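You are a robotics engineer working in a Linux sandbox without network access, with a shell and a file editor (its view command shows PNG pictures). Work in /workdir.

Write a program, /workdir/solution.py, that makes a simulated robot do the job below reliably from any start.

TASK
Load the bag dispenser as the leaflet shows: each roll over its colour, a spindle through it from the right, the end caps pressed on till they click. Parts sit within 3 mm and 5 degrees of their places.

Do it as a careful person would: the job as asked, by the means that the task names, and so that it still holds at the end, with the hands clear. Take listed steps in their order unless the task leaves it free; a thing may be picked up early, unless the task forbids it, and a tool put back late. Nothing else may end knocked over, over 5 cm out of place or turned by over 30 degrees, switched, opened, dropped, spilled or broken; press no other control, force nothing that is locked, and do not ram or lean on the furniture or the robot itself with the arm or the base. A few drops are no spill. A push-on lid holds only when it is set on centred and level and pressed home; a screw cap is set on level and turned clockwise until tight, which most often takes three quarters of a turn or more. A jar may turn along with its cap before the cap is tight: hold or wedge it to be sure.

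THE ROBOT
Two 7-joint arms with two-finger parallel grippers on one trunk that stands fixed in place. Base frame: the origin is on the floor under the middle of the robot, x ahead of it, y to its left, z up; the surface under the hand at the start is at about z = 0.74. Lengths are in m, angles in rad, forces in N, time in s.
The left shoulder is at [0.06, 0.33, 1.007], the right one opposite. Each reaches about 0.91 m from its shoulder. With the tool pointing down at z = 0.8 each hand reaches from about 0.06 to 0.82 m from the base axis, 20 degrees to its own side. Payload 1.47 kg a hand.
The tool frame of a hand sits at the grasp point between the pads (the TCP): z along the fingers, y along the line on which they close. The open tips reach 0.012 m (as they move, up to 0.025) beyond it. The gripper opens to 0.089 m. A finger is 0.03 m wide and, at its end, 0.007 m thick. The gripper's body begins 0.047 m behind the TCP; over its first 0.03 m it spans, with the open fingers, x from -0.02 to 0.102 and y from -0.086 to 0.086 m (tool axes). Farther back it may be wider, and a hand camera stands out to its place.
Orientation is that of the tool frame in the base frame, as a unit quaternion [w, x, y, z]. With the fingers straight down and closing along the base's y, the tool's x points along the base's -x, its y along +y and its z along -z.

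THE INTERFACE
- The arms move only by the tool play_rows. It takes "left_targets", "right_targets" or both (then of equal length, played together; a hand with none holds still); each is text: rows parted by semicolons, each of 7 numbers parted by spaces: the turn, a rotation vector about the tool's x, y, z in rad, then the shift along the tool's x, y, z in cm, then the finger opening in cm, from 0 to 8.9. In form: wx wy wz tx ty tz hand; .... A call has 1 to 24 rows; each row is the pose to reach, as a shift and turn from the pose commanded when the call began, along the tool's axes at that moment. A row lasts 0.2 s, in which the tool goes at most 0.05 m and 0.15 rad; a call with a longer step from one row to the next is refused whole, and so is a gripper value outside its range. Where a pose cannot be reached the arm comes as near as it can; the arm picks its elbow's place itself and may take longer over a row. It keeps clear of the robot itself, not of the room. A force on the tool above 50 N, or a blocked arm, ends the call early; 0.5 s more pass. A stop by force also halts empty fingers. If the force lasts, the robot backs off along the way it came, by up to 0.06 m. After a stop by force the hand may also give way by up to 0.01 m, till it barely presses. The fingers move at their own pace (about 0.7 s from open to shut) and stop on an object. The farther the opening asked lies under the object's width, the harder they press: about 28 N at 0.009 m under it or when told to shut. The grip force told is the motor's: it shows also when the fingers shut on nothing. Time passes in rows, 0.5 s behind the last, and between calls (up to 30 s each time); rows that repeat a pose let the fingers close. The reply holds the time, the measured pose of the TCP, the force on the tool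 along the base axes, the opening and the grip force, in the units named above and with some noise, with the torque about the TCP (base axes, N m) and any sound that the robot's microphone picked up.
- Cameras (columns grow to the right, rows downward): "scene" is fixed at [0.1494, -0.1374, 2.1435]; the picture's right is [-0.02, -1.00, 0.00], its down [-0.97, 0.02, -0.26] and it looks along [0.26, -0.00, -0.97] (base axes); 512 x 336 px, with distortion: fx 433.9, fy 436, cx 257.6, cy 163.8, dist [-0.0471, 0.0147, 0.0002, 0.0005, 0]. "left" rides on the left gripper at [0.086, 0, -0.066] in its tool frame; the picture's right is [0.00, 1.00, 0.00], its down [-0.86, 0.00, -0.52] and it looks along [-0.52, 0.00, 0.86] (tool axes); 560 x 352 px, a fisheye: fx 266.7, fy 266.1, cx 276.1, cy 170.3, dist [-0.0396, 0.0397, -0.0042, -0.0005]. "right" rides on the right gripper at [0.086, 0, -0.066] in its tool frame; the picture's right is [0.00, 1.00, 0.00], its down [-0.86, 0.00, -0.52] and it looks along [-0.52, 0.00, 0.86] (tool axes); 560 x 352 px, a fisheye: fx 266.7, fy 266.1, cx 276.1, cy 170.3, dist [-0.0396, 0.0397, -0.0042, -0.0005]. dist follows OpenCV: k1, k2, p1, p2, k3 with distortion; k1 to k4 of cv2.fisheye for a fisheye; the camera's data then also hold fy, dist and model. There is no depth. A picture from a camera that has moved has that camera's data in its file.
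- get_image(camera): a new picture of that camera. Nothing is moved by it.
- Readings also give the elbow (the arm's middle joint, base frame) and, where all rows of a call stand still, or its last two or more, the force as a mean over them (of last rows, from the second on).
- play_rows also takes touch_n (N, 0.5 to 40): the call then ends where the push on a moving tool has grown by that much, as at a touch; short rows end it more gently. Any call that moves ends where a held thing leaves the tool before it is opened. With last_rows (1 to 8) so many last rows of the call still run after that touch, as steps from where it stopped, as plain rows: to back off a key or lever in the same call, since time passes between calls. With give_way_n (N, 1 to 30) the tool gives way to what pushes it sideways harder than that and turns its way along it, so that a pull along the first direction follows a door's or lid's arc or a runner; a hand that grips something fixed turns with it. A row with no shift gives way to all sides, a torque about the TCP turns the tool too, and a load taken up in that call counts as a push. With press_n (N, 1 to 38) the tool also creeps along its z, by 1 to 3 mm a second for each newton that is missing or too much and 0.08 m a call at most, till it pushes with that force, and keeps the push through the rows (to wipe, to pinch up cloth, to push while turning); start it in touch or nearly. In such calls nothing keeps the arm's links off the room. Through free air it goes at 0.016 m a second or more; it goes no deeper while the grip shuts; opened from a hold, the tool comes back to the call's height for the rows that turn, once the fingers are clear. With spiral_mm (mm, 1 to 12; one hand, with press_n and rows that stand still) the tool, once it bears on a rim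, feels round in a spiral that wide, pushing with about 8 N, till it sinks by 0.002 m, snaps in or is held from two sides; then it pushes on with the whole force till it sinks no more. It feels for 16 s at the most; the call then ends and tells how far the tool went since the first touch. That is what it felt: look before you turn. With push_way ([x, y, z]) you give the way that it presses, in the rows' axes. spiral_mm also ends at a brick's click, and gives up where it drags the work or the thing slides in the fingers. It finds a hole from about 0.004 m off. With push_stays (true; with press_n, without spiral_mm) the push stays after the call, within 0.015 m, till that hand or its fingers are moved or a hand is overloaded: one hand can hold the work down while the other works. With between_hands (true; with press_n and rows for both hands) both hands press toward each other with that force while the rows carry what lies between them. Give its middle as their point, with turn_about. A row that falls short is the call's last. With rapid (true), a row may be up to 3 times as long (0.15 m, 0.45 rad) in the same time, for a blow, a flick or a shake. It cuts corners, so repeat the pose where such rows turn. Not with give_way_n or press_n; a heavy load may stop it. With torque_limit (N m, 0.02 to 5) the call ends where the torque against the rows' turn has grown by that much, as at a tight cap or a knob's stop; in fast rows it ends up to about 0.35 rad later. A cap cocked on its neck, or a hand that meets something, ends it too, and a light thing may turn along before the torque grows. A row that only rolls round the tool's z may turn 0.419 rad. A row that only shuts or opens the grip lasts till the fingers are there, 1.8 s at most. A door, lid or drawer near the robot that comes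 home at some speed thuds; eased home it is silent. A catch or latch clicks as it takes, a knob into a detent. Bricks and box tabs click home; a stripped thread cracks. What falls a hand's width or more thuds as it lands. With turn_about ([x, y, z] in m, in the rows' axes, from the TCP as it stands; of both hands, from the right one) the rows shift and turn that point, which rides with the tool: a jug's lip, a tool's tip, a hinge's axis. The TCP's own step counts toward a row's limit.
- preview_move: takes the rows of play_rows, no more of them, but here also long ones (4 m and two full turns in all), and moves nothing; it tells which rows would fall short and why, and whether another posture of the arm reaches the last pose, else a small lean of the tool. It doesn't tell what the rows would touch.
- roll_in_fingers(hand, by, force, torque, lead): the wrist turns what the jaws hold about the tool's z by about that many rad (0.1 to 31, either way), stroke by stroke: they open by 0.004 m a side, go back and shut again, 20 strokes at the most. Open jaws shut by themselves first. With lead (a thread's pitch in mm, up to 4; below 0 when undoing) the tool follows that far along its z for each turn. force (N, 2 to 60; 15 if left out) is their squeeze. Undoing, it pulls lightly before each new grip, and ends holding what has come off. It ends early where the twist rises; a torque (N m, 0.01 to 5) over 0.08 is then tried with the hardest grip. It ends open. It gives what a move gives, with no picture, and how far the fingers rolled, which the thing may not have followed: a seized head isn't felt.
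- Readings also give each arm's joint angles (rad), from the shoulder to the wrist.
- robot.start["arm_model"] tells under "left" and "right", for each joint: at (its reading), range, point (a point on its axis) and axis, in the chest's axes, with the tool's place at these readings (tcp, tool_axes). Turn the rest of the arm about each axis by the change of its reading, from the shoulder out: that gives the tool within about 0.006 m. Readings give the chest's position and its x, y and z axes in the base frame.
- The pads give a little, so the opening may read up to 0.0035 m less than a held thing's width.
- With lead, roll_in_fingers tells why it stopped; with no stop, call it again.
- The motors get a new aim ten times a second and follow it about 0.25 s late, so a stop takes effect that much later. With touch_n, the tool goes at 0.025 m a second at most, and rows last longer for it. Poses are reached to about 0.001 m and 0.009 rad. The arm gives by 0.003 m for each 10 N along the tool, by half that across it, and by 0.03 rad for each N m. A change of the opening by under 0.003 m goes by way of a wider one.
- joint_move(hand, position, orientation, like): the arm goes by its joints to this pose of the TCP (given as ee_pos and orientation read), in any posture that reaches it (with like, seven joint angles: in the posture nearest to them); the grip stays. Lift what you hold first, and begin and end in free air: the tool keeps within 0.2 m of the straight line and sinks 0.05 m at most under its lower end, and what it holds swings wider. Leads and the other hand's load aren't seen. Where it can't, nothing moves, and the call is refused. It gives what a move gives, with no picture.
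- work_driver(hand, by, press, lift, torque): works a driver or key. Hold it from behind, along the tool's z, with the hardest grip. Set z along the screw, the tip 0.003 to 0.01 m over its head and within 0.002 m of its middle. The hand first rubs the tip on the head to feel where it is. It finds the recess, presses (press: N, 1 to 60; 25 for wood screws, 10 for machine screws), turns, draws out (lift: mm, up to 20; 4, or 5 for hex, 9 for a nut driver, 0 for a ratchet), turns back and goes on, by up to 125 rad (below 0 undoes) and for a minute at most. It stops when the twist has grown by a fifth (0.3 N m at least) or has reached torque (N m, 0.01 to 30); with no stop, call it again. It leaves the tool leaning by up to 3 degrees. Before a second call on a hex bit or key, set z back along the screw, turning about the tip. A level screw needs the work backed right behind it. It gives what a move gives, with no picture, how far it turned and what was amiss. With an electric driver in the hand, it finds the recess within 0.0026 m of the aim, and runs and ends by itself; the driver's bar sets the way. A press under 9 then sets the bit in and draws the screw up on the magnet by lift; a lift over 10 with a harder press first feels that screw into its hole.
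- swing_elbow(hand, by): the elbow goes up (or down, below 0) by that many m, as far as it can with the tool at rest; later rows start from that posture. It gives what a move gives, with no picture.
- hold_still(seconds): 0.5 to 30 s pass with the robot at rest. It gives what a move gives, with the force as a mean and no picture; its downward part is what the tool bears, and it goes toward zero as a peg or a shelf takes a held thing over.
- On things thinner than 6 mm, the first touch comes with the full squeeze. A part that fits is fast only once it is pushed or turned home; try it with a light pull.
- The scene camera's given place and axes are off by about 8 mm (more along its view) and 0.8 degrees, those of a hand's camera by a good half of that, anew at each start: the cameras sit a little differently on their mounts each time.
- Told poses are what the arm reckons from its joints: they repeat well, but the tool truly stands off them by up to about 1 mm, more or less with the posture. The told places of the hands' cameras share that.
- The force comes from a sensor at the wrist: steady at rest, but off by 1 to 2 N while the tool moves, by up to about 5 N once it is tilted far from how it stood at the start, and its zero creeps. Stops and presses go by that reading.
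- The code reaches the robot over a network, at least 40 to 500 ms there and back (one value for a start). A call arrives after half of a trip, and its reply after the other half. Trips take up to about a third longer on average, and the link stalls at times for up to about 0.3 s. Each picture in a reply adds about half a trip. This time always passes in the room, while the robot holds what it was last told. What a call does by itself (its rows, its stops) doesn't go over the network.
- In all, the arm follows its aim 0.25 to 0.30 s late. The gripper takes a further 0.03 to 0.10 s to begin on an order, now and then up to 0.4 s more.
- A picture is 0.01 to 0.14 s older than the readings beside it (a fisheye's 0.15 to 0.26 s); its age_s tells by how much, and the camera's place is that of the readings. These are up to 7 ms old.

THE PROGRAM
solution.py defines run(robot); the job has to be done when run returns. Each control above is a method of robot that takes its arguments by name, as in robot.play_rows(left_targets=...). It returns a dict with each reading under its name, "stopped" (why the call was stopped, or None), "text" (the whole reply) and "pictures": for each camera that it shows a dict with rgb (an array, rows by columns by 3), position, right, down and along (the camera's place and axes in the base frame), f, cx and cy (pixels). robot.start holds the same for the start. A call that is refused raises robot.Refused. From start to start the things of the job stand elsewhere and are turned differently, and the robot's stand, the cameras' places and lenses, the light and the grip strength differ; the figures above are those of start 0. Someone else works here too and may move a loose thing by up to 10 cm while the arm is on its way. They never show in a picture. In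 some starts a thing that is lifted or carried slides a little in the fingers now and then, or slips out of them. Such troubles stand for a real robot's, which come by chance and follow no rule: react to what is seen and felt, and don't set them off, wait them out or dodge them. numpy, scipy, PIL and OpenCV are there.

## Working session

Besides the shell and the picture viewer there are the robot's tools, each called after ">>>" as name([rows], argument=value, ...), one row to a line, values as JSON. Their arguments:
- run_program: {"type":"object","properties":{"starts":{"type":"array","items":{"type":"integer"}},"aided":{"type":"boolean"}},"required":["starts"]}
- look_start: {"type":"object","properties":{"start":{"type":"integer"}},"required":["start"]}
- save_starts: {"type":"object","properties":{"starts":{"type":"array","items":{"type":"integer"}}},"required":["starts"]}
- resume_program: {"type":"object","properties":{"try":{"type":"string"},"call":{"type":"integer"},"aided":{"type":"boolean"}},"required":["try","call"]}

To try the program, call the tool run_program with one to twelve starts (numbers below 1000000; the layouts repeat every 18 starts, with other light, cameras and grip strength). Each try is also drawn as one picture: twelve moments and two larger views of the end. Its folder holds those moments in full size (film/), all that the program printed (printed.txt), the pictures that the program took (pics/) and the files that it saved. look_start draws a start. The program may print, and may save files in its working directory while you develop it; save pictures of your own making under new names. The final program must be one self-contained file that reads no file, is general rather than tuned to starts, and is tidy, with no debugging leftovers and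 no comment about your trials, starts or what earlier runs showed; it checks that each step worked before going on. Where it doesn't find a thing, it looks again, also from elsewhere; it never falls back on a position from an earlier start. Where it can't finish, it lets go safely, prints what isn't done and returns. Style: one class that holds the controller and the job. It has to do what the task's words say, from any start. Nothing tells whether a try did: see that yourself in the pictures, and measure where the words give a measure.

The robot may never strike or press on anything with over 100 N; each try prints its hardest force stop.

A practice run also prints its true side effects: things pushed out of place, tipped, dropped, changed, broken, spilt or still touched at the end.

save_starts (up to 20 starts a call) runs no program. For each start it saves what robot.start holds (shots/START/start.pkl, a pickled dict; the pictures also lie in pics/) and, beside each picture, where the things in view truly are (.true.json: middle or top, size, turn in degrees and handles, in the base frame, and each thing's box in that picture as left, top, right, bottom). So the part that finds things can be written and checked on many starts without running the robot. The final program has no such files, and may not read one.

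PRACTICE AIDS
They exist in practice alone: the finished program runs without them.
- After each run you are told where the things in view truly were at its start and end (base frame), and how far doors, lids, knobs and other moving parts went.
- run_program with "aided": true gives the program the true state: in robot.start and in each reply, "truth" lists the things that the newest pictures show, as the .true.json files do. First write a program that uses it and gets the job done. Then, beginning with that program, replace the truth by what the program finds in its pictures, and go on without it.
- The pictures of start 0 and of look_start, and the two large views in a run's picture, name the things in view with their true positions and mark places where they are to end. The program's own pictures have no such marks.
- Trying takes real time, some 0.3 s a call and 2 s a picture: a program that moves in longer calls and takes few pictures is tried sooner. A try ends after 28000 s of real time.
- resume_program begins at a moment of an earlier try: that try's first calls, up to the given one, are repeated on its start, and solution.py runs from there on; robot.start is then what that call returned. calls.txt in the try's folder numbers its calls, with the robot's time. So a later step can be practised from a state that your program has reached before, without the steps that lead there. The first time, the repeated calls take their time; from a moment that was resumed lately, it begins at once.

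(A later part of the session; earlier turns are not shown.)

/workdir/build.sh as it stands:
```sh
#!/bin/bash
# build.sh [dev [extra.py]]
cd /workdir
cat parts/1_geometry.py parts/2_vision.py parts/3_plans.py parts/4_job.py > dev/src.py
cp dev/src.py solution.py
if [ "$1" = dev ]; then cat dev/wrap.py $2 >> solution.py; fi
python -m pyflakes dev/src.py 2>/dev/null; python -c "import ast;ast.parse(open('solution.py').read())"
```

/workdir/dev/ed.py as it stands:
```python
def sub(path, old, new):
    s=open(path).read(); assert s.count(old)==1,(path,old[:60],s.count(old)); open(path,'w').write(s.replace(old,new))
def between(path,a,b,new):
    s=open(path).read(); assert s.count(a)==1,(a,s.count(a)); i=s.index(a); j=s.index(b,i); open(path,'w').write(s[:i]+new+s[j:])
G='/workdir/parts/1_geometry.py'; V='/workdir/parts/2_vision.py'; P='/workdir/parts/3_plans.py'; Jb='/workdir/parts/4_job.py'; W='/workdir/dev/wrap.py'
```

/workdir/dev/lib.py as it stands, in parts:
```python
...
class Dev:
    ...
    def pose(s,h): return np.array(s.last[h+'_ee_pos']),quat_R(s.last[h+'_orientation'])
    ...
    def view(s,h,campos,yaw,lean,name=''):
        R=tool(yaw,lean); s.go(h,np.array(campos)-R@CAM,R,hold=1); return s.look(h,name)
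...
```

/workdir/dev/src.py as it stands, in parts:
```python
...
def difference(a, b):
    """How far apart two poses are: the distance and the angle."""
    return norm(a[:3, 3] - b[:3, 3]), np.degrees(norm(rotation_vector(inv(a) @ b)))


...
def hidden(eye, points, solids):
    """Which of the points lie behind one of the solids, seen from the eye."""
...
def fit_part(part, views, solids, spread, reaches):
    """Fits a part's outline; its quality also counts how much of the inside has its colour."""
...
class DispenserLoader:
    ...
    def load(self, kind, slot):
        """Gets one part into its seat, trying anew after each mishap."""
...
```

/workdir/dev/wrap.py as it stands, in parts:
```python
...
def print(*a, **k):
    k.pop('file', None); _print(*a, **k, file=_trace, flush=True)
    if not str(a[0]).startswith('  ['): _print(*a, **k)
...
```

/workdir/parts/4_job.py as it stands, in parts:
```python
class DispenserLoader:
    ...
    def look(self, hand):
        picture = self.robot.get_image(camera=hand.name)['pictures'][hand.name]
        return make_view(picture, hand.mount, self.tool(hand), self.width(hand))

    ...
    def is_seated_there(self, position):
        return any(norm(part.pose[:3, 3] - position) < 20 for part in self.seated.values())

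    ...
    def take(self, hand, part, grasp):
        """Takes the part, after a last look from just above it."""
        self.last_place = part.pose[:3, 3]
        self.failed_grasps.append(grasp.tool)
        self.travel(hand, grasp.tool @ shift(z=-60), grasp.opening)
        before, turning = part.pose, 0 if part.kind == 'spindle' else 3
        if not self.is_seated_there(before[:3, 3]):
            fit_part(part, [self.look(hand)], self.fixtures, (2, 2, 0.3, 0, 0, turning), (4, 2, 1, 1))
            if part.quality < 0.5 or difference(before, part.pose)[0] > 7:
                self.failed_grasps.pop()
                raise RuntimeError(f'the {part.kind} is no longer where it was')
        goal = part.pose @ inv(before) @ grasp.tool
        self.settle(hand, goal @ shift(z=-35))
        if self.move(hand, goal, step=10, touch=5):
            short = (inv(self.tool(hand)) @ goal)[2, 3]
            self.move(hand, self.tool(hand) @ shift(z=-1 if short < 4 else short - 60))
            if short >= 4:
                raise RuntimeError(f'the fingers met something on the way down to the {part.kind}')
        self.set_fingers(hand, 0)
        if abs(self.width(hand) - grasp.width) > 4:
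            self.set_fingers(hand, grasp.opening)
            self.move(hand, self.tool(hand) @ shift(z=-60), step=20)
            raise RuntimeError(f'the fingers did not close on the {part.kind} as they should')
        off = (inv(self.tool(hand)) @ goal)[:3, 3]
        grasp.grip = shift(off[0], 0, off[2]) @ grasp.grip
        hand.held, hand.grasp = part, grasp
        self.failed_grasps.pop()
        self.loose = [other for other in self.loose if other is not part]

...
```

View /workdir/v/a.png

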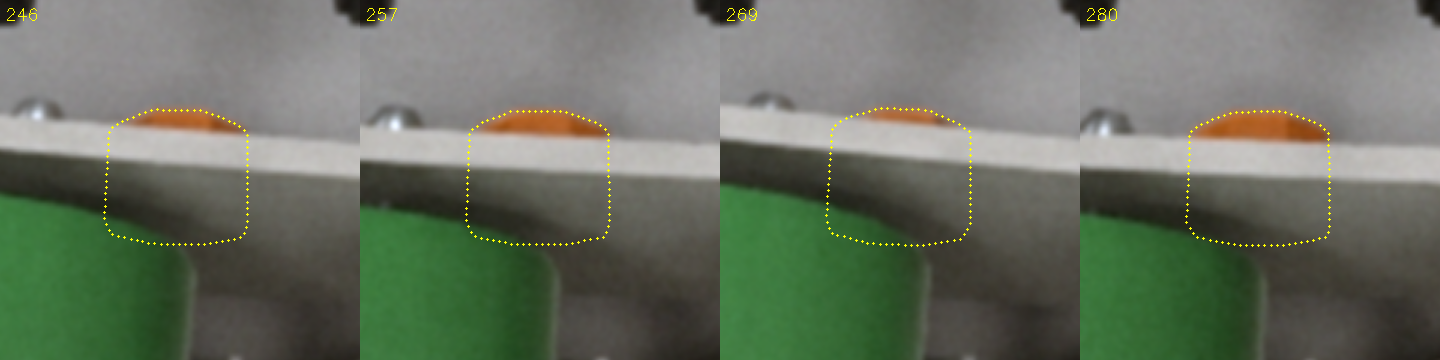

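```bash
cd /workdir/dev && cat > e56.py <<'EOF'
from ed import *
sub(Jb, '''        """Takes the part, after a last look from just above it."""''', '''        """Takes the part, after a last look from just above it unless the dispenser hides it from there."""''')
between(Jb, '''        if not self.is_seated_there(before[:3, 3]):
            fit_part''', '''                raise RuntimeError(f'the {part.kind} is no longer''', '''        view, middle = self.look(hand), before[:3, 3]
        if not self.is_seated_there(middle) and not hidden(view.pose[:3, 3], middle[None], self.fixtures)[0]:
            fit_part(part, [view], self.fixtures, (2, 2, 0.3, 0, 0, turning), (4, 2, 1, 1))
            if part.quality < 0.5 or difference(before, part.pose)[0] > 7:
''')
EOF
python e56.py; cd ..; grep -n "def take" -A 16 parts/4_job.py; ./build.sh dev; awk 'length>120' parts/*; cd dev; python sm.py 026_start86 "cap|set_down" | sed -n 14,30p | cut -c1-165;  python sm.py 026_start87 "cap|set_down" | sed -n 14,26p | cut -c1-165
```

```text
492:    def take(self, hand, part, grasp):
493-        """Takes the part, after a last look from just above it unless the dispenser hides it from there."""
494-        self.last_place = part.pose[:3, 3]
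495-        self.failed_grasps.append(grasp.tool)
496-        self.travel(hand, grasp.tool @ shift(z=-60), grasp.opening)
497-        before, turning = part.pose, 0 if part.kind == 'spindle' else 3
498-        view, middle = self.look(hand), before[:3, 3]
499-        if not self.is_seated_there(middle) and not hidden(view.pose[:3, 3], middle[None], self.fixtures)[0]:
500-            fit_part(part, [view], self.fixtures, (2, 2, 0.3, 0, 0, turning), (4, 2, 1, 1))
501-            if part.quality < 0.5 or difference(before, part.pose)[0] > 7:
502-                raise RuntimeError(f'the {part.kind} is no longer where it was')
503-        goal = part.pose @ inv(before) @ grasp.tool
504-        self.settle(hand, goal @ shift(z=-35))
505-        if self.move(hand, goal, step=10, touch=5):
506-            short = (inv(self.tool(hand)) @ goal)[2, 3]
507-            self.move(hand, self.tool(hand) @ shift(z=-1 if short < 4 else short - 60))
508-            if short >= 4:
  [290-293] check ['cap', 0] True (0.4s)
  [265-293] load ['cap', 0]  (2.7s)
  [305-312] inspect ['cap', 'orange'] [425.9 -56.1 752.9] axis [   0.1 -100.     0.8] q 1.00 | err [-0.1  0.9 -0.1] yaw 1.0 tilt 90 (1.5s)
  [312-312] best_grasp ['left', 'cap']  (1.0s)
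  [314-314] best_grasp ['left', 'cap'] cost 3.9 grip [10. -0. 21.] axis [ -0. 100.   0.] z [ 12.6  -0.8 -99.2] y [   0.1 -100.     0.8] (0.7s)
  [314-314] best_grasp ['right', 'cap'] cost 3.8 grip [10. -0. 21.] axis [ -0. 100.   0.] z [ 12.6  -0.8 -99.2] y [   0.1 -100.     0.8] (0.7s)
  [314-321] take ['right', 'cap']  (0.1s)
  [321-326] set_down ['right']  (0.1s)
  [329-335] inspect ['cap', 'orange'] [433.3  68.1 753.3] axis [   0.7 -100.    -0.5] q 1.00 | err [0.3 1.1 0.3] yaw 2.4 tilt 90 (1.8s)
  [335-335] best_grasp ['left', 'cap'] cost 0.7 grip [10. -0. 18.] axis [100.   0.   0.] z [  -0.2    0.5 -100. ] y [-100.    -0.7    0.2] (0.2s)
  [335-340] take ['left', 'cap']  (0.0s)
  [347-349] press_cap ['left'] True (0.0s)
  [356-356] seat_error ['left', 'cap', 78] [ 0.3  0.4 -0. ] (0.1s)
  [353-356] check ['cap', 78] True (0.4s)
  [293-356] load ['cap', 78]  (8.8s)
  [358-358] seat_error ['left', 'cap', -78] [ 0.2 -0.2 -0. ] (0.1s)
  [356-358] check ['cap', -78] True (0.3s)
  [287-290] check ['cap', 0] True (0.3s)
  [262-290] load ['cap', 0]  (2.6s)
  [292-298] inspect ['cap', 'orange'] [779.6 -20.  753.8] axis [-44.4 -89.6   2.2] q 1.00 | err [-1.4  1.   0.8] yaw 1.6 tilt 90 (1.4s)
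  [298-298] best_grasp ['left', 'cap']  (0.4s)
  [300-300] best_grasp ['left', 'cap'] cost 8.4 grip [-7.  0. 21.] axis [ -0. 100.   0.] z [ 43.1 -23.5 -87.1] y [-44.4 -89.6   2.2] (1.3s)
  [300-300] best_grasp ['right', 'cap'] cost 8.8 grip [-13.   0.  23.] axis [-76.6   0.  -64.3] z [ 19.9  60.  -77.5] y [ 88.9 -44.4 -11.5] (1.4s)
  [300-305] take ['left', 'cap']  (0.1s)
  [305-310] set_down ['left']  (0.1s)
  [312-319] inspect ['cap', 'orange'] [476.4 117.1 753.4] axis [   1.6 -100.     0.8] q 0.99 | err [-1.6  1.1  0.4] yaw 7.9 tilt 90 (1.4s)
  [319-319] best_grasp ['left', 'cap'] cost 0.8 grip [-10.   0.  21.] axis [-98.5   0.   17.4] z [ -0.5 -18.2 -98.3] y [100.    1.6  -0.8] (0.2s)
  [319-324] take ['left', 'cap']  (0.0s)
  [330-332] press_cap ['left'] True (0.0s)
  [339-339] seat_error ['left', 'cap', 78] [ 1.7 -1.6  0.2] (0.1s)
```

```bash
cd /workdir/dev && cat > t57.py <<'EOF'
import glob,pickle,numpy as np,os
np.set_printoptions(precision=0,suppress=True,linewidth=200)
n=0
for d in sorted(glob.glob('/workdir/runs/0*')):
    if not os.path.exists(d+'/log.pkl') or 'dropp' in open(d+'/printed.txt').read(): continue
    try: L=pickle.load(open(d+'/log.pkl','rb'))
    except Exception: continue
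    if len(L[0])!=3 or 'truth' not in L[0][2]: continue
    n+=1; known={}; touched=False; near=[]; out=[]
    for i,(nm,k,r) in enumerate(L):
        if isinstance(r,str): continue
        for h in('left','right'):
            if h+'_ee_pos' in r and r[h+'_ee_pos'][2]<0.80: near.append(np.array(r[h+'_ee_pos'])*1000)
        for t in r.get('truth',[]):
            if 'centre' not in t: continue
            c=np.array(t['centre'])*1000; K=known.setdefault(t['name'],[])
            if c[2]>773 and 'leaflet' not in t['name']: continue
            if all(np.linalg.norm(c-p)>12 for p in K):
                limit={'end cap':3,'spindle':3,'front castor':2}.get(t['name'],1)
                if len(K)>=limit and i>0 and all(np.linalg.norm(c-p)>(40 if t['name']!='spindle' else 120) for p in near[-12:]): out.append(f"{i}:{t['name']} {min(K,key=lambda p:np.linalg.norm(c-p))}->{c}")
                K.append(c)
    out=[o for o in out if any(w in o for w in('roll','cap','spindle','leaflet'))]
    if out: print(d[-12:],*out[:3],sep=' | ')
print(n)
EOF
python t57.py | cut -c1-200
```

```text
/010_start21 | 343:spindle [ 646. -482.  761.]->[ 653. -492.  761.] | 343:spindle rest [ 602. -441.  752.]->[ 608. -452.  752.] | 505:spindle rest [ 608. -452.  752.]->[ 613. -465.  752.]
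/014_start35 | 308:end cap [593.  34. 753.]->[638.  14. 753.]
022_start108 | 305:end cap [432.  18. 757.]->[433.   8. 750.]
/026_start84 | 107:green bag roll [771. 128. 769.]->[721.  81. 769.]
58
```

```bash
cd /workdir && ./build.sh && wc -l solution.py parts/* && awk 'length>120' solution.py | head && python3 -c "import ast;ast.parse(open('solution.py').read())" && grep -n "print\|open(" solution.py | head -30
```

```text
  1520 solution.py
   226 parts/1_geometry.py
   386 parts/2_vision.py
    67 parts/3_plans.py
   841 parts/4_job.py
  3040 total
585:    """Matches the print between two views, and gives a solid behind the plane in which it lies."""
1100:        footprint = np.array([(x, y, 0) for x in np.arange(*length, 8) for y in range(-52, 53, 8)])
1104:            points = apply(pose, footprint)
1460:                    print(f'No {kind} was found that can be taken.')
1465:                print(f'Trying again: {trouble}.')
1481:                print(f'That did not work: {trouble}.')
1516:        print(f'Not done, or not seen in its place: {", ".join(missing)}.' if missing else 'The dispenser is loaded.')
```

>>> run_program(starts=[109,110,111,112,113,114,115,116,117,118,119,120])

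```text
start 109: the program ran to its end; ended at 632 s after 341 calls; force stops 0; side effects: none; picture: runs/027_start109/film.png
truly, at the start (base frame, m): green bag roll middle [0.563, 0.254, 0.769], turned 13.0 degrees; spindle middle [0.432, -0.356, 0.761], turned 12.0 degrees; black bag roll middle [0.411, 0.218, 0.769], turned 13.0 degrees; spindle middle [0.491, -0.343, 0.761], turned 12.0 degrees; blue bag roll middle [0.487, 0.236, 0.769], turned 13.0 degrees; spindle middle [0.548, -0.331, 0.761], turned -168.0 degrees; end cap middle [0.392, 0.008, 0.753], turned 70.0 degrees; end cap middle [0.601, 0.04, 0.753], turned 90.0 degrees; end cap middle [0.539, 0.093, 0.753], turned 111.0 degrees; roll board middle [0.487, 0.236, 0.744], turned -77.0 degrees; spindle rest middle [0.489, -0.336, 0.752], turned -78.0 degrees
truly, at the end (base frame, m): green bag roll middle [0.482, -0.075, 0.797], turned 180.0 degrees; spindle middle [0.638, -0.08, 0.797], turned 180.0 degrees; black bag roll middle [0.561, -0.076, 0.797], turned 0.0 degrees; spindle middle [0.483, -0.08, 0.797], turned 0.0 degrees; blue bag roll middle [0.639, -0.075, 0.797], turned -180.0 degrees; spindle middle [0.561, -0.08, 0.797], turned 0.0 degrees; end cap middle [0.483, 0.014, 0.797], turned 179.0 degrees; end cap middle [0.561, 0.014, 0.797], turned 0.0 degrees; end cap middle [0.639, 0.014, 0.797], turned 0.0 degrees; hair comb middle [0.525, -0.56, 0.754], turned 2.0 degrees; squeegee strip middle [0.525, -0.515, 0.747], turned -2.0 degrees; yellow cloth middle [0.372, 0.686, 0.757], its own corners [[0.291, 0.713, 0.741], [0.308, 0.633, 0.741], [0.489, 0.638, 0.741], [0.344, 0.76, 0.769]], 28% lying open; spindle rest middle [0.488, -0.336, 0.752], turned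 -78.0 degrees; pink cloth middle [0.542, 0.688, 0.759], its own corners [[0.475, 0.747, 0.741], [0.534, 0.701, 0.741], [0.563, 0.57, 0.741], [0.501, 0.745, 0.753]], 22% lying open; sole plate middle [0.565, -0.676, 0.747], turned -180.0 degrees; front castor middle [0.652, -0.509, 0.747], turned 3.0 degrees
The dispenser is loaded.

start 110: the program ran to its end; ended at 540 s after 340 calls; force stops 0; side effects: none; picture: runs/027_start110/film.png
truly, at the start (base frame, m): green bag roll middle [0.673, 0.102, 0.769], turned -8.0 degrees; spindle middle [0.394, -0.406, 0.761], turned -18.0 degrees; black bag roll middle [0.518, 0.124, 0.769], turned -8.0 degrees; spindle middle [0.451, -0.424, 0.761], turned -18.0 degrees; blue bag roll middle [0.596, 0.113, 0.769], turned -8.0 degrees; spindle middle [0.506, -0.442, 0.761], turned 162.0 degrees; end cap middle [0.405, -0.022, 0.753], turned 79.0 degrees; end cap middle [0.503, -0.045, 0.753], turned 56.0 degrees; end cap middle [0.599, -0.005, 0.753], turned 113.0 degrees; roll board middle [0.596, 0.113, 0.744], turned -98.0 degrees; pink cloth middle [0.542, 0.588, 0.759], its own corners [[0.475, 0.647, 0.741], [0.534, 0.601, 0.741], [0.563, 0.469, 0.741], [0.502, 0.645, 0.753]], 22% lying open; yellow cloth middle [0.372, 0.585, 0.757], its own corners [[0.292, 0.613, 0.741], [0.308, 0.533, 0.741], [0.49, 0.538, 0.741], [0.344, 0.66, 0.769]], 28% lying open
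truly, at the end (base frame, m): green bag roll middle [0.482, -0.176, 0.797], turned 0.0 degrees; spindle middle [0.639, -0.181, 0.797], turned 0.0 degrees; black bag roll middle [0.56, -0.176, 0.797], turned 0.0 degrees; spindle middle [0.561, -0.181, 0.797], turned 0.0 degrees; blue bag roll middle [0.64, -0.175, 0.797], turned 180.0 degrees; spindle middle [0.483, -0.181, 0.797], turned 180.0 degrees; end cap middle [0.639, -0.086, 0.797], turned 180.0 degrees; end cap middle [0.483, -0.086, 0.797], turned 1.0 degrees; end cap middle [0.561, -0.086, 0.797], turned 180.0 degrees; yellow cloth middle [0.372, 0.585, 0.757], its own corners [[0.292, 0.613, 0.741], [0.308, 0.533, 0.741], [0.49, 0.538, 0.741], [0.344, 0.66, 0.769]], 28% lying open; spindle rest middle [0.453, -0.417, 0.752], turned -108.0 degrees; pink cloth middle [0.542, 0.588, 0.759], its own corners [[0.475, 0.647, 0.741], [0.534, 0.601, 0.741], [0.563, 0.469, 0.741], [0.502, 0.645, 0.753]], 22% lying open; squeegee strip middle [0.525, -0.615, 0.747], turned -2.0 degrees; hair comb middle [0.525, -0.66, 0.754], turned 2.0 degrees; front castor middle [0.652, -0.609, 0.747], turned 3.0 degrees; front castor middle [0.65, -0.657, 0.747], turned -5.0 degrees
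The dispenser is loaded.

start 111: the program ran to its end; ended at 634 s after 352 calls; force stops 0; side effects: none; picture: runs/027_start111/film.png
truly, at the start (base frame, m): green bag roll middle [0.742, 0.145, 0.769], turned 2.0 degrees; spindle middle [0.549, -0.412, 0.761], turned -36.0 degrees; black bag roll middle [0.586, 0.138, 0.769], turned 2.0 degrees; spindle middle [0.598, -0.447, 0.761], turned -36.0 degrees; blue bag roll middle [0.664, 0.142, 0.769], turned 2.0 degrees; spindle middle [0.646, -0.482, 0.761], turned 144.0 degrees; end cap middle [0.432, -0.038, 0.753], turned 100.0 degrees; end cap middle [0.563, 0.037, 0.753], turned 54.0 degrees; end cap middle [0.692, -0.01, 0.753], turned 76.0 degrees; spindle rest middle [0.602, -0.441, 0.752], turned -126.0 degrees
truly, at the end (base frame, m): green bag roll middle [0.483, -0.176, 0.797], turned 0.0 degrees; spindle middle [0.639, -0.18, 0.797], turned 0.0 degrees; black bag roll middle [0.56, -0.175, 0.797], turned -180.0 degrees; spindle middle [0.483, -0.18, 0.797], turned 0.0 degrees; blue bag roll middle [0.638, -0.176, 0.797], turned 0.0 degrees; spindle middle [0.56, -0.18, 0.797], turned 180.0 degrees; end cap middle [0.483, -0.086, 0.797], turned 1.0 degrees; end cap middle [0.639, -0.086, 0.797], turned 0.0 degrees; end cap middle [0.56, -0.086, 0.797], turned 1.0 degrees; yellow cloth middle [0.372, 0.586, 0.757], its own corners [[0.291, 0.613, 0.741], [0.308, 0.533, 0.741], [0.489, 0.538, 0.741], [0.344, 0.66, 0.769]], 28% lying open; pink cloth middle [0.542, 0.588, 0.759], its own corners [[0.475, 0.647, 0.741], [0.534, 0.601, 0.741], [0.563, 0.47, 0.741], [0.502, 0.645, 0.753]], 22% lying open; squeegee strip middle [0.525, -0.615, 0.747], turned -2.0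 degrees; hair comb middle [0.525, -0.66, 0.754], turned 2.0 degrees; spindle rest middle [0.602, -0.44, 0.752], turned -125.0 degrees; front castor middle [0.652, -0.609, 0.747], turned 3.0 degrees; front castor middle [0.65, -0.657, 0.747], turned -5.0 degrees
Trying again: the roll slipped out of the left hand.
The dispenser is loaded.

start 112: the program ran to its end; ended at 585 s after 366 calls; force stops 0; side effects: none; picture: runs/027_start112/film.png
truly, at the start (base frame, m): green bag roll middle [0.699, 0.094, 0.769], turned -23.0 degrees; spindle middle [0.429, -0.439, 0.761], turned -8.0 degrees; black bag roll middle [0.555, 0.154, 0.769], turned -23.0 degrees; spindle middle [0.489, -0.448, 0.761], turned -8.0 degrees; blue bag roll middle [0.627, 0.124, 0.769], turned -23.0 degrees; spindle middle [0.547, -0.456, 0.761], turned 172.0 degrees; end cap middle [0.56, -0.017, 0.753], turned 99.0 degrees; end cap middle [0.668, -0.06, 0.753], turned 92.0 degrees; end cap middle [0.715, -0.011, 0.753], turned 121.0 degrees; roll board middle [0.627, 0.124, 0.744], turned -113.0 degrees; yellow cloth middle [0.422, 0.585, 0.757], its own corners [[0.342, 0.613, 0.741], [0.358, 0.533, 0.741], [0.54, 0.538, 0.741], [0.394, 0.66, 0.769]], 28% lying open; pink cloth middle [0.592, 0.588, 0.759], its own corners [[0.525, 0.647, 0.741], [0.584, 0.601, 0.741], [0.613, 0.469, 0.741], [0.552, 0.645, 0.753]], 22% lying open
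truly, at the end (base frame, m): green bag roll middle [0.533, -0.176, 0.797], turned -180.0 degrees; spindle middle [0.688, -0.181, 0.797], turned -180.0 degrees; black bag roll middle [0.61, -0.175, 0.797], turned 179.0 degrees; spindle middle [0.611, -0.181, 0.797], turned 0.0 degrees; blue bag roll middle [0.688, -0.175, 0.797], turned 180.0 degrees; spindle middle [0.533, -0.181, 0.797], turned 0.0 degrees; end cap middle [0.611, -0.086, 0.797], turned 1.0 degrees; end cap middle [0.533, -0.086, 0.797], turned 0.0 degrees; end cap middle [0.688, -0.086, 0.797], turned 180.0 degrees; yellow cloth middle [0.422, 0.585, 0.757], its own corners [[0.342, 0.613, 0.741], [0.358, 0.533, 0.741], [0.54, 0.538, 0.741], [0.394, 0.66, 0.769]], 28% lying open; spindle rest middle [0.487, -0.44, 0.752], turned -98.0 degrees; pink cloth middle [0.592, 0.588, 0.759], its own corners [[0.525, 0.647, 0.741], [0.584, 0.601, 0.741], [0.613, 0.469, 0.741], [0.552, 0.645, 0.753]], 22% lying open; squeegee strip middle [0.575, -0.615, 0.747], turned -2.0 degrees; hair comb middle [0.575, -0.66, 0.754], turned 2.0 degrees; front castor middle [0.702, -0.609, 0.747], turned 3.0 degrees; front castor middle [0.7, -0.657, 0.747], turned -5.0 degrees
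The dispenser is loaded.

start 113: the program ran to its end; ended at 612 s after 349 calls; force stops 0; side effects: none; picture: runs/027_start113/film.png
truly, at the start (base frame, m): green bag roll middle [0.626, 0.168, 0.769], turned 12.0 degrees; spindle middle [0.442, -0.39, 0.761], turned -1.0 degrees; black bag roll middle [0.473, 0.134, 0.769], turned 12.0 degrees; spindle middle [0.502, -0.391, 0.761], turned -1.0 degrees; blue bag roll middle [0.549, 0.151, 0.769], turned 12.0 degrees; spindle middle [0.561, -0.392, 0.761], turned 179.0 degrees; end cap middle [0.546, -0.037, 0.753], turned 67.0 degrees; end cap middle [0.621, -0.007, 0.753], turned 56.0 degrees; end cap middle [0.72, -0.004, 0.753], turned 75.0 degrees; roll board middle [0.549, 0.151, 0.744], turned -77.0 degrees
truly, at the end (base frame, m): green bag roll middle [0.532, -0.175, 0.797], turned 0.0 degrees; spindle middle [0.689, -0.18, 0.797], turned 0.0 degrees; black bag roll middle [0.61, -0.175, 0.797], turned -179.0 degrees; spindle middle [0.611, -0.18, 0.797], turned 0.0 degrees; blue bag roll middle [0.689, -0.176, 0.797], turned -180.0 degrees; spindle middle [0.533, -0.18, 0.797], turned 0.0 degrees; end cap middle [0.533, -0.086, 0.797], turned 0.0 degrees; end cap middle [0.61, -0.086, 0.797], turned 179.0 degrees; end cap middle [0.689, -0.086, 0.797], turned 180.0 degrees; yellow cloth middle [0.422, 0.586, 0.757], its own corners [[0.341, 0.613, 0.741], [0.358, 0.533, 0.741], [0.539, 0.538, 0.741], [0.394, 0.66, 0.769]], 28% lying open; spindle rest middle [0.503, -0.382, 0.752], turned -90.0 degrees; pink cloth middle [0.592, 0.588, 0.759], its own corners [[0.525, 0.647, 0.741], [0.584, 0.601, 0.741], [0.613, 0.47, 0.741], [0.552, 0.645, 0.753]], 22%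 lying open; squeegee strip middle [0.575, -0.615, 0.747], turned -2.0 degrees; hair comb middle [0.575, -0.66, 0.754], turned 2.0 degrees; front castor middle [0.702, -0.609, 0.747], turned 3.0 degrees; front castor middle [0.7, -0.657, 0.747], turned -5.0 degrees
The dispenser is loaded.

start 114: the program ran to its end; ended at 706 s after 349 calls; force stops 0; side effects: none; picture: runs/027_start114/film.png
truly, at the start (base frame, m): green bag roll middle [0.559, 0.155, 0.769], turned 26.0 degrees; spindle middle [0.525, -0.44, 0.761], turned -7.0 degrees; black bag roll middle [0.419, 0.086, 0.769], turned 26.0 degrees; spindle middle [0.584, -0.448, 0.761], turned -7.0 degrees; blue bag roll middle [0.489, 0.121, 0.769], turned 26.0 degrees; spindle middle [0.642, -0.455, 0.761], turned 173.0 degrees; end cap middle [0.559, -0.017, 0.753], turned 66.0 degrees; end cap middle [0.574, -0.061, 0.753], turned 120.0 degrees; end cap middle [0.67, 0.011, 0.753], turned 71.0 degrees; roll board middle [0.489, 0.121, 0.744], turned -64.0 degrees; spindle rest middle [0.584, -0.44, 0.752], turned -97.0 degrees
truly, at the end (base frame, m): green bag roll middle [0.533, -0.176, 0.797], turned 0.0 degrees; spindle middle [0.532, -0.18, 0.797], turned 180.0 degrees; black bag roll middle [0.61, -0.176, 0.797], turned 179.0 degrees; spindle middle [0.689, -0.18, 0.797], turned 180.0 degrees; blue bag roll middle [0.689, -0.176, 0.797], turned -180.0 degrees; spindle middle [0.611, -0.18, 0.797], turned 0.0 degrees; end cap middle [0.61, -0.086, 0.797], turned 0.0 degrees; end cap middle [0.532, -0.086, 0.797], turned 180.0 degrees; end cap middle [0.689, -0.086, 0.797], turned 180.0 degrees; yellow cloth middle [0.422, 0.586, 0.757], its own corners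 [[0.341, 0.613, 0.741], [0.358, 0.533, 0.741], [0.539, 0.538, 0.741], [0.394, 0.66, 0.769]], 28% lying open; pink cloth middle [0.592, 0.588, 0.759], its own corners [[0.525, 0.647, 0.741], [0.584, 0.601, 0.741], [0.613, 0.47, 0.741], [0.552, 0.645, 0.753]], 22% lying open; spindle rest middle [0.583, -0.44, 0.752], turned -97.0 degrees; squeegee strip middle [0.575, -0.615, 0.747], turned -2.0 degrees; hair comb middle [0.575, -0.66, 0.754], turned 2.0 degrees; front castor middle [0.702, -0.609, 0.747], turned 3.0 degrees; front castor middle [0.7, -0.657, 0.747], turned -5.0 degrees
The dispenser is loaded.

start 115: the program ran to its end; ended at 704 s after 341 calls; force stops 0; side effects: none; picture: runs/027_start115/film.png
truly, at the start (base frame, m): green bag roll middle [0.676, 0.173, 0.769], turned 1.0 degrees; spindle middle [0.499, -0.383, 0.761], turned 16.0 degrees; black bag roll middle [0.52, 0.171, 0.769], turned 1.0 degrees; spindle middle [0.557, -0.367, 0.761], turned 16.0 degrees; blue bag roll middle [0.598, 0.172, 0.769], turned 1.0 degrees; spindle middle [0.613, -0.35, 0.761], turned -164.0 degrees; end cap middle [0.459, 0.03, 0.753], turned 50.0 degrees; end cap middle [0.636, -0.022, 0.753], turned 106.0 degrees; end cap middle [0.656, 0.067, 0.753], turned 102.0 degrees; spindle rest middle [0.554, -0.36, 0.752], turned -74.0 degrees; roll board middle [0.598, 0.172, 0.744], turned -89.0 degrees; dispenser leaflet middle [0.843, -0.104, 0.873], turned -94.0 degrees
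truly, at the end (base frame, m): green bag roll middle [0.483, -0.126, 0.797], turned 0.0 degrees; spindle middle [0.482, -0.131, 0.797], turned 0.0 degrees; black bag roll middle [0.561, -0.126, 0.797], turned 0.0 degrees; spindle middle [0.561, -0.131, 0.797], turned 0.0 degrees; blue bag roll middle [0.639, -0.126, 0.797], turned -180.0 degrees; spindle middle [0.639, -0.131, 0.797], turned 0.0 degrees; end cap middle [0.483, -0.036, 0.797], turned 1.0 degrees; end cap middle [0.561, -0.036, 0.797], turned 1.0 degrees; end cap middle [0.639, -0.036, 0.797], turned 155.0 degrees; yellow cloth middle [0.372, 0.635, 0.757], its own corners [[0.292, 0.663, 0.741], [0.308, 0.583, 0.741], [0.49, 0.588, 0.741], [0.344, 0.71, 0.769]], 28% lying open; squeegee strip middle [0.525, -0.565, 0.747], turned -2.0 degrees; hair comb middle [0.525, -0.61, 0.754], turned 2.0 degrees; pink cloth middle [0.542, 0.638, 0.759], its own corners [[0.475, 0.697, 0.741], [0.534, 0.651, 0.741], [0.563, 0.519, 0.741], [0.502, 0.695, 0.753]], 22% lying open; spindle rest middle [0.553, -0.36, 0.752], turned -74.0 degrees; front castor middle [0.652, -0.559, 0.747], turned 3.0 degrees; front castor middle [0.65, -0.607, 0.747], turned -5.0 degrees
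The dispenser is loaded.

start 116: the program ran to its end; ended at 605 s after 339 calls; force stops 0; side effects: none; picture: runs/027_start116/film.png
truly, at the start (base frame, m): green bag roll middle [0.611, 0.169, 0.769], turned -23.0 degrees; spindle middle [0.376, -0.407, 0.761], turned 17.0 degrees; black bag roll middle [0.468, 0.23, 0.769], turned -23.0 degrees; spindle middle [0.433, -0.389, 0.761], turned 17.0 degrees; blue bag roll middle [0.539, 0.2, 0.769], turned -23.0 degrees; spindle middle [0.489, -0.371, 0.761], turned -162.0 degrees; end cap middle [0.369, -0.082, 0.753], turned 95.0 degrees; end cap middle [0.558, 0.006, 0.753], turned 96.0 degrees; end cap middle [0.618, 0.058, 0.753], turned 53.0 degrees; spindle rest middle [0.43, -0.382, 0.752], turned -73.0 degrees; roll board middle [0.539, 0.2, 0.744], turned -113.0 degrees; dispenser leaflet middle [0.816, -0.131, 0.873], turned -99.0 degrees
truly, at the end (base frame, m): green bag roll middle [0.483, -0.126, 0.797], turned -180.0 degrees; spindle middle [0.639, -0.13, 0.797], turned -180.0 degrees; black bag roll middle [0.56, -0.126, 0.797], turned 0.0 degrees; spindle middle [0.483, -0.13, 0.797], turned 0.0 degrees; blue bag roll middle [0.638, -0.125, 0.797], turned -180.0 degrees; spindle middle [0.561, -0.13, 0.797], turned -180.0 degrees; end cap middle [0.561, -0.036, 0.797], turned 179.0 degrees; end cap middle [0.483, -0.036, 0.797], turned 1.0 degrees; end cap middle [0.639, -0.036, 0.797], turned 0.0 degrees; yellow cloth middle [0.372, 0.636, 0.757], its own corners [[0.291, 0.663, 0.741], [0.308, 0.583, 0.741], [0.489, 0.588, 0.741], [0.344, 0.71, 0.769]], 28% lying open; spindle rest middle [0.43, -0.381, 0.752], turned -72.0 degrees; squeegee strip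 middle [0.525, -0.565, 0.747], turned -2.0 degrees; hair comb middle [0.525, -0.61, 0.754], turned 2.0 degrees; pink cloth middle [0.542, 0.638, 0.759], its own corners [[0.475, 0.697, 0.741], [0.534, 0.651, 0.741], [0.563, 0.52, 0.741], [0.501, 0.695, 0.753]], 22% lying open; front castor middle [0.652, -0.559, 0.747], turned 3.0 degrees; front castor middle [0.65, -0.607, 0.747], turned -5.0 degrees
The dispenser is loaded.

start 117: the program ran to its end; ended at 632 s after 339 calls; force stops 0; side effects: none; picture: runs/027_start117/film.png
truly, at the start (base frame, m): green bag roll middle [0.567, 0.175, 0.769], turned -19.0 degrees; spindle middle [0.446, -0.414, 0.761], turned 33.0 degrees; black bag roll middle [0.419, 0.226, 0.769], turned -19.0 degrees; spindle middle [0.497, -0.381, 0.761], turned 33.0 degrees; blue bag roll middle [0.493, 0.2, 0.769], turned -19.0 degrees; spindle middle [0.546, -0.349, 0.761], turned -147.0 degrees; end cap middle [0.435, 0.039, 0.753], turned 70.0 degrees; end cap middle [0.64, -0.009, 0.753], turned 102.0 degrees; end cap middle [0.582, 0.014, 0.753], turned 116.0 degrees; spindle rest middle [0.492, -0.375, 0.752], turned -57.0 degrees; roll board middle [0.493, 0.2, 0.744], turned -109.0 degrees; dispenser leaflet middle [0.787, -0.209, 0.873], turned -94.0 degrees
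truly, at the end (base frame, m): green bag roll middle [0.483, -0.125, 0.797], turned -180.0 degrees; spindle middle [0.482, -0.13, 0.797], turned 0.0 degrees; black bag roll middle [0.561, -0.125, 0.797], turned 0.0 degrees; spindle middle [0.561, -0.13, 0.797], turned 0.0 degrees; blue bag roll middle [0.639, -0.126, 0.797], turned -179.0 degrees; spindle middle [0.638, -0.13, 0.797], turned 180.0 degrees; end cap middle [0.638, -0.036, 0.797], turned 0.0 degrees; end cap middle [0.561, -0.036, 0.797], turned 1.0 degrees; end cap middle [0.483, -0.036, 0.797], turned 0.0 degrees; yellow cloth middle [0.372, 0.636, 0.757], its own corners [[0.291, 0.663, 0.741], [0.308, 0.583, 0.741], [0.489, 0.588, 0.741], [0.344, 0.71, 0.769]], 28% lying open; squeegee strip middle [0.525, -0.565, 0.747], turned -2.0 degrees; hair comb middle [0.525, -0.61, 0.754], turned 2.0 degrees; spindle rest middle [0.492, -0.376, 0.752], turned -57.0 degrees; pink cloth middle [0.542, 0.638, 0.759], its own corners [[0.475, 0.697, 0.741], [0.534, 0.651, 0.741], [0.563, 0.52, 0.741], [0.501, 0.695, 0.753]], 22% lying open; front castor middle [0.652, -0.559, 0.747], turned 3.0 degrees; front castor middle [0.65, -0.607, 0.747], turned -5.0 degrees
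The dispenser is loaded.

start 118: the program ran to its end; ended at 676 s after 353 calls; force stops 0; side effects: none; picture: runs/027_start118/film.png
truly, at the start (base frame, m): green bag roll middle [0.599, 0.206, 0.769], turned 27.0 degrees; spindle middle [0.565, -0.329, 0.761], turned -19.0 degrees; black bag roll middle [0.46, 0.136, 0.769], turned 27.0 degrees; spindle middle [0.622, -0.348, 0.761], turned -19.0 degrees; blue bag roll middle [0.529, 0.171, 0.769], turned 27.0 degrees; spindle middle [0.678, -0.367, 0.761], turned 162.0 degrees; end cap middle [0.419, -0.068, 0.753], turned 118.0 degrees; end cap middle [0.539, 0.034, 0.753], turned 91.0 degrees; end cap middle [0.618, 0.014, 0.753], turned 81.0 degrees; roll board middle [0.529, 0.171, 0.744], turned -63.0 degrees
truly, at the end (base frame, m): green bag roll middle [0.533, -0.125, 0.797], turned -1.0 degrees; spindle middle [0.689, -0.13, 0.797], turned 0.0 degrees; black bag roll middle [0.611, -0.125, 0.797], turned 0.0 degrees; spindle middle [0.61, -0.13, 0.797], turned 180.0 degrees; blue bag roll middle [0.689, -0.125, 0.797], turned -180.0 degrees; spindle middle [0.532, -0.13, 0.797], turned 180.0 degrees; end cap middle [0.689, -0.036, 0.797], turned 180.0 degrees; end cap middle [0.61, -0.036, 0.797], turned 0.0 degrees; end cap middle [0.532, -0.036, 0.797], turned 180.0 degrees; yellow cloth middle [0.422, 0.636, 0.757], its own corners [[0.341, 0.663, 0.741], [0.358, 0.583, 0.741], [0.539, 0.588, 0.741], [0.394, 0.71, 0.769]], 28% lying open; squeegee strip middle [0.575, -0.565, 0.747], turned -2.0 degrees; hair comb middle [0.575, -0.61, 0.754], turned 2.0 degrees; pink cloth middle [0.592, 0.638, 0.759], its own corners [[0.525, 0.697, 0.741], [0.584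, 0.651, 0.741], [0.613, 0.52, 0.741], [0.551, 0.695, 0.753]], 22% lying open; spindle rest middle [0.623, -0.341, 0.752], turned -109.0 degrees; front castor middle [0.702, -0.559, 0.747], turned 3.0 degrees; sole plate middle [0.615, -0.726, 0.747], turned -180.0 degrees
The dispenser is loaded.

start 119: the program ran to its end; ended at 632 s after 370 calls; force stops 0; side effects: none; picture: runs/027_start119/film.png
truly, at the start (base frame, m): green bag roll middle [0.603, 0.204, 0.769], turned -2.0 degrees; spindle middle [0.431, -0.368, 0.761], turned 13.0 degrees; black bag roll middle [0.447, 0.21, 0.769], turned -2.0 degrees; spindle middle [0.49, -0.355, 0.761], turned 13.0 degrees; blue bag roll middle [0.525, 0.207, 0.769], turned -2.0 degrees; spindle middle [0.547, -0.342, 0.761], turned -167.0 degrees; end cap middle [0.491, 0.018, 0.753], turned 94.0 degrees; end cap middle [0.538, 0.073, 0.753], turned 114.0 degrees; end cap middle [0.696, -0.071, 0.753], turned 57.0 degrees; roll board middle [0.525, 0.207, 0.744], turned -92.0 degrees; spindle rest middle [0.488, -0.348, 0.752], turned -77.0 degrees; yellow cloth middle [0.372, 0.636, 0.757], its own corners [[0.291, 0.663, 0.741], [0.308, 0.583, 0.741], [0.489, 0.588, 0.741], [0.344, 0.71, 0.769]], 28% lying open; pink cloth middle [0.542, 0.638, 0.759], its own corners [[0.475, 0.697, 0.741], [0.534, 0.651, 0.741], [0.563, 0.52, 0.741], [0.501, 0.695, 0.753]], 22% lying open
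truly, at the end (base frame, m): green bag roll middle [0.482, -0.125, 0.797], turned -180.0 degrees; spindle middle [0.482, -0.13, 0.797], turned 0.0 degrees; black bag roll middle [0.56, -0.126, 0.797], turned 0.0 degrees; spindle middle [0.561, -0.13, 0.797], turned 0.0 degrees; blue bag roll middle [0.639, -0.125, 0.797], turned -179.0 degrees; spindle middle [0.639, -0.13, 0.797], turned 0.0 degrees; end cap middle [0.482, -0.036, 0.797], turned 0.0 degrees; end cap middle [0.639, -0.036, 0.797], turned 0.0 degrees; end cap middle [0.561, -0.036, 0.797], turned 0.0 degrees; yellow cloth middle [0.372, 0.636, 0.757], its own corners [[0.291, 0.663, 0.741], [0.308, 0.583, 0.741], [0.489, 0.588, 0.741], [0.344, 0.71, 0.769]], 28% lying open; squeegee strip middle [0.525, -0.565, 0.747], turned -2.0 degrees; hair comb middle [0.525, -0.61, 0.754], turned 2.0 degrees; pink cloth middle [0.542, 0.638, 0.759], its own corners [[0.475, 0.697, 0.741], [0.534, 0.651, 0.741], [0.563, 0.52, 0.741], [0.501, 0.695, 0.753]], 22% lying open; spindle rest middle [0.486, -0.348, 0.752], turned -77.0 degrees; front castor middle [0.652, -0.559, 0.747], turned 3.0 degrees; front castor middle [0.65, -0.607, 0.747], turned -5.0 degrees
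The dispenser is loaded.

start 120: the program ran to its end; ended at 753 s after 379 calls; force stops 0; side effects: none; picture: runs/027_start120/film.png
truly, at the start (base frame, m): green bag roll middle [0.771, 0.128, 0.769], turned -7.0 degrees; spindle middle [0.432, -0.372, 0.761], turned 1.0 degrees; black bag roll middle [0.616, 0.147, 0.769], turned -7.0 degrees; spindle middle [0.492, -0.371, 0.761], turned 1.0 degrees; blue bag roll middle [0.693, 0.138, 0.769], turned -7.0 degrees; spindle middle [0.551, -0.37, 0.761], turned -179.0 degrees; end cap middle [0.612, 0.024, 0.753], turned 93.0 degrees; end cap middle [0.526, -0.065, 0.753], turned 95.0 degrees; end cap middle [0.66, -0.027, 0.753], turned 70.0 degrees; roll board middle [0.693, 0.138, 0.744], turned -97.0 degrees; spindle rest middle [0.491, -0.363, 0.752], turned -89.0 degrees
truly, at the end (base frame, m): green bag roll middle [0.532, -0.175, 0.797], turned 0.0 degrees; spindle middle [0.689, -0.18, 0.797], turned 0.0 degrees; black bag roll middle [0.61, -0.175, 0.797], turned -179.0 degrees; spindle middle [0.609, -0.18, 0.797], turned -180.0 degrees; blue bag roll middle [0.688, -0.175, 0.797], turned 1.0 degrees; spindle middle [0.533, -0.18, 0.797], turned 0.0 degrees; end cap middle [0.689, -0.086, 0.797], turned 0.0 degrees; end cap middle [0.533, -0.086, 0.797], turned 0.0 degrees; end cap middle [0.609, -0.086, 0.797], turned 179.0 degrees; yellow cloth middle [0.422, 0.586, 0.757], its own corners [[0.341, 0.613, 0.741], [0.358, 0.533, 0.741], [0.539, 0.538, 0.741], [0.394, 0.66, 0.769]], 28% lying open; spindle rest middle [0.49, -0.363, 0.752], turned -90.0 degrees; pink cloth middle [0.592, 0.588, 0.759], its own corners [[0.525, 0.647, 0.741], [0.584, 0.601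, 0.741], [0.613, 0.47, 0.741], [0.552, 0.645, 0.753]], 22% lying open; squeegee strip middle [0.575, -0.615, 0.747], turned -2.0 degrees; hair comb middle [0.575, -0.66, 0.754], turned 2.0 degrees; front castor middle [0.702, -0.609, 0.747], turned 3.0 degrees; front castor middle [0.7, -0.657, 0.747], turned -5.0 degrees
Trying again: the roll slipped out of the left hand.
The dispenser is loaded.
```

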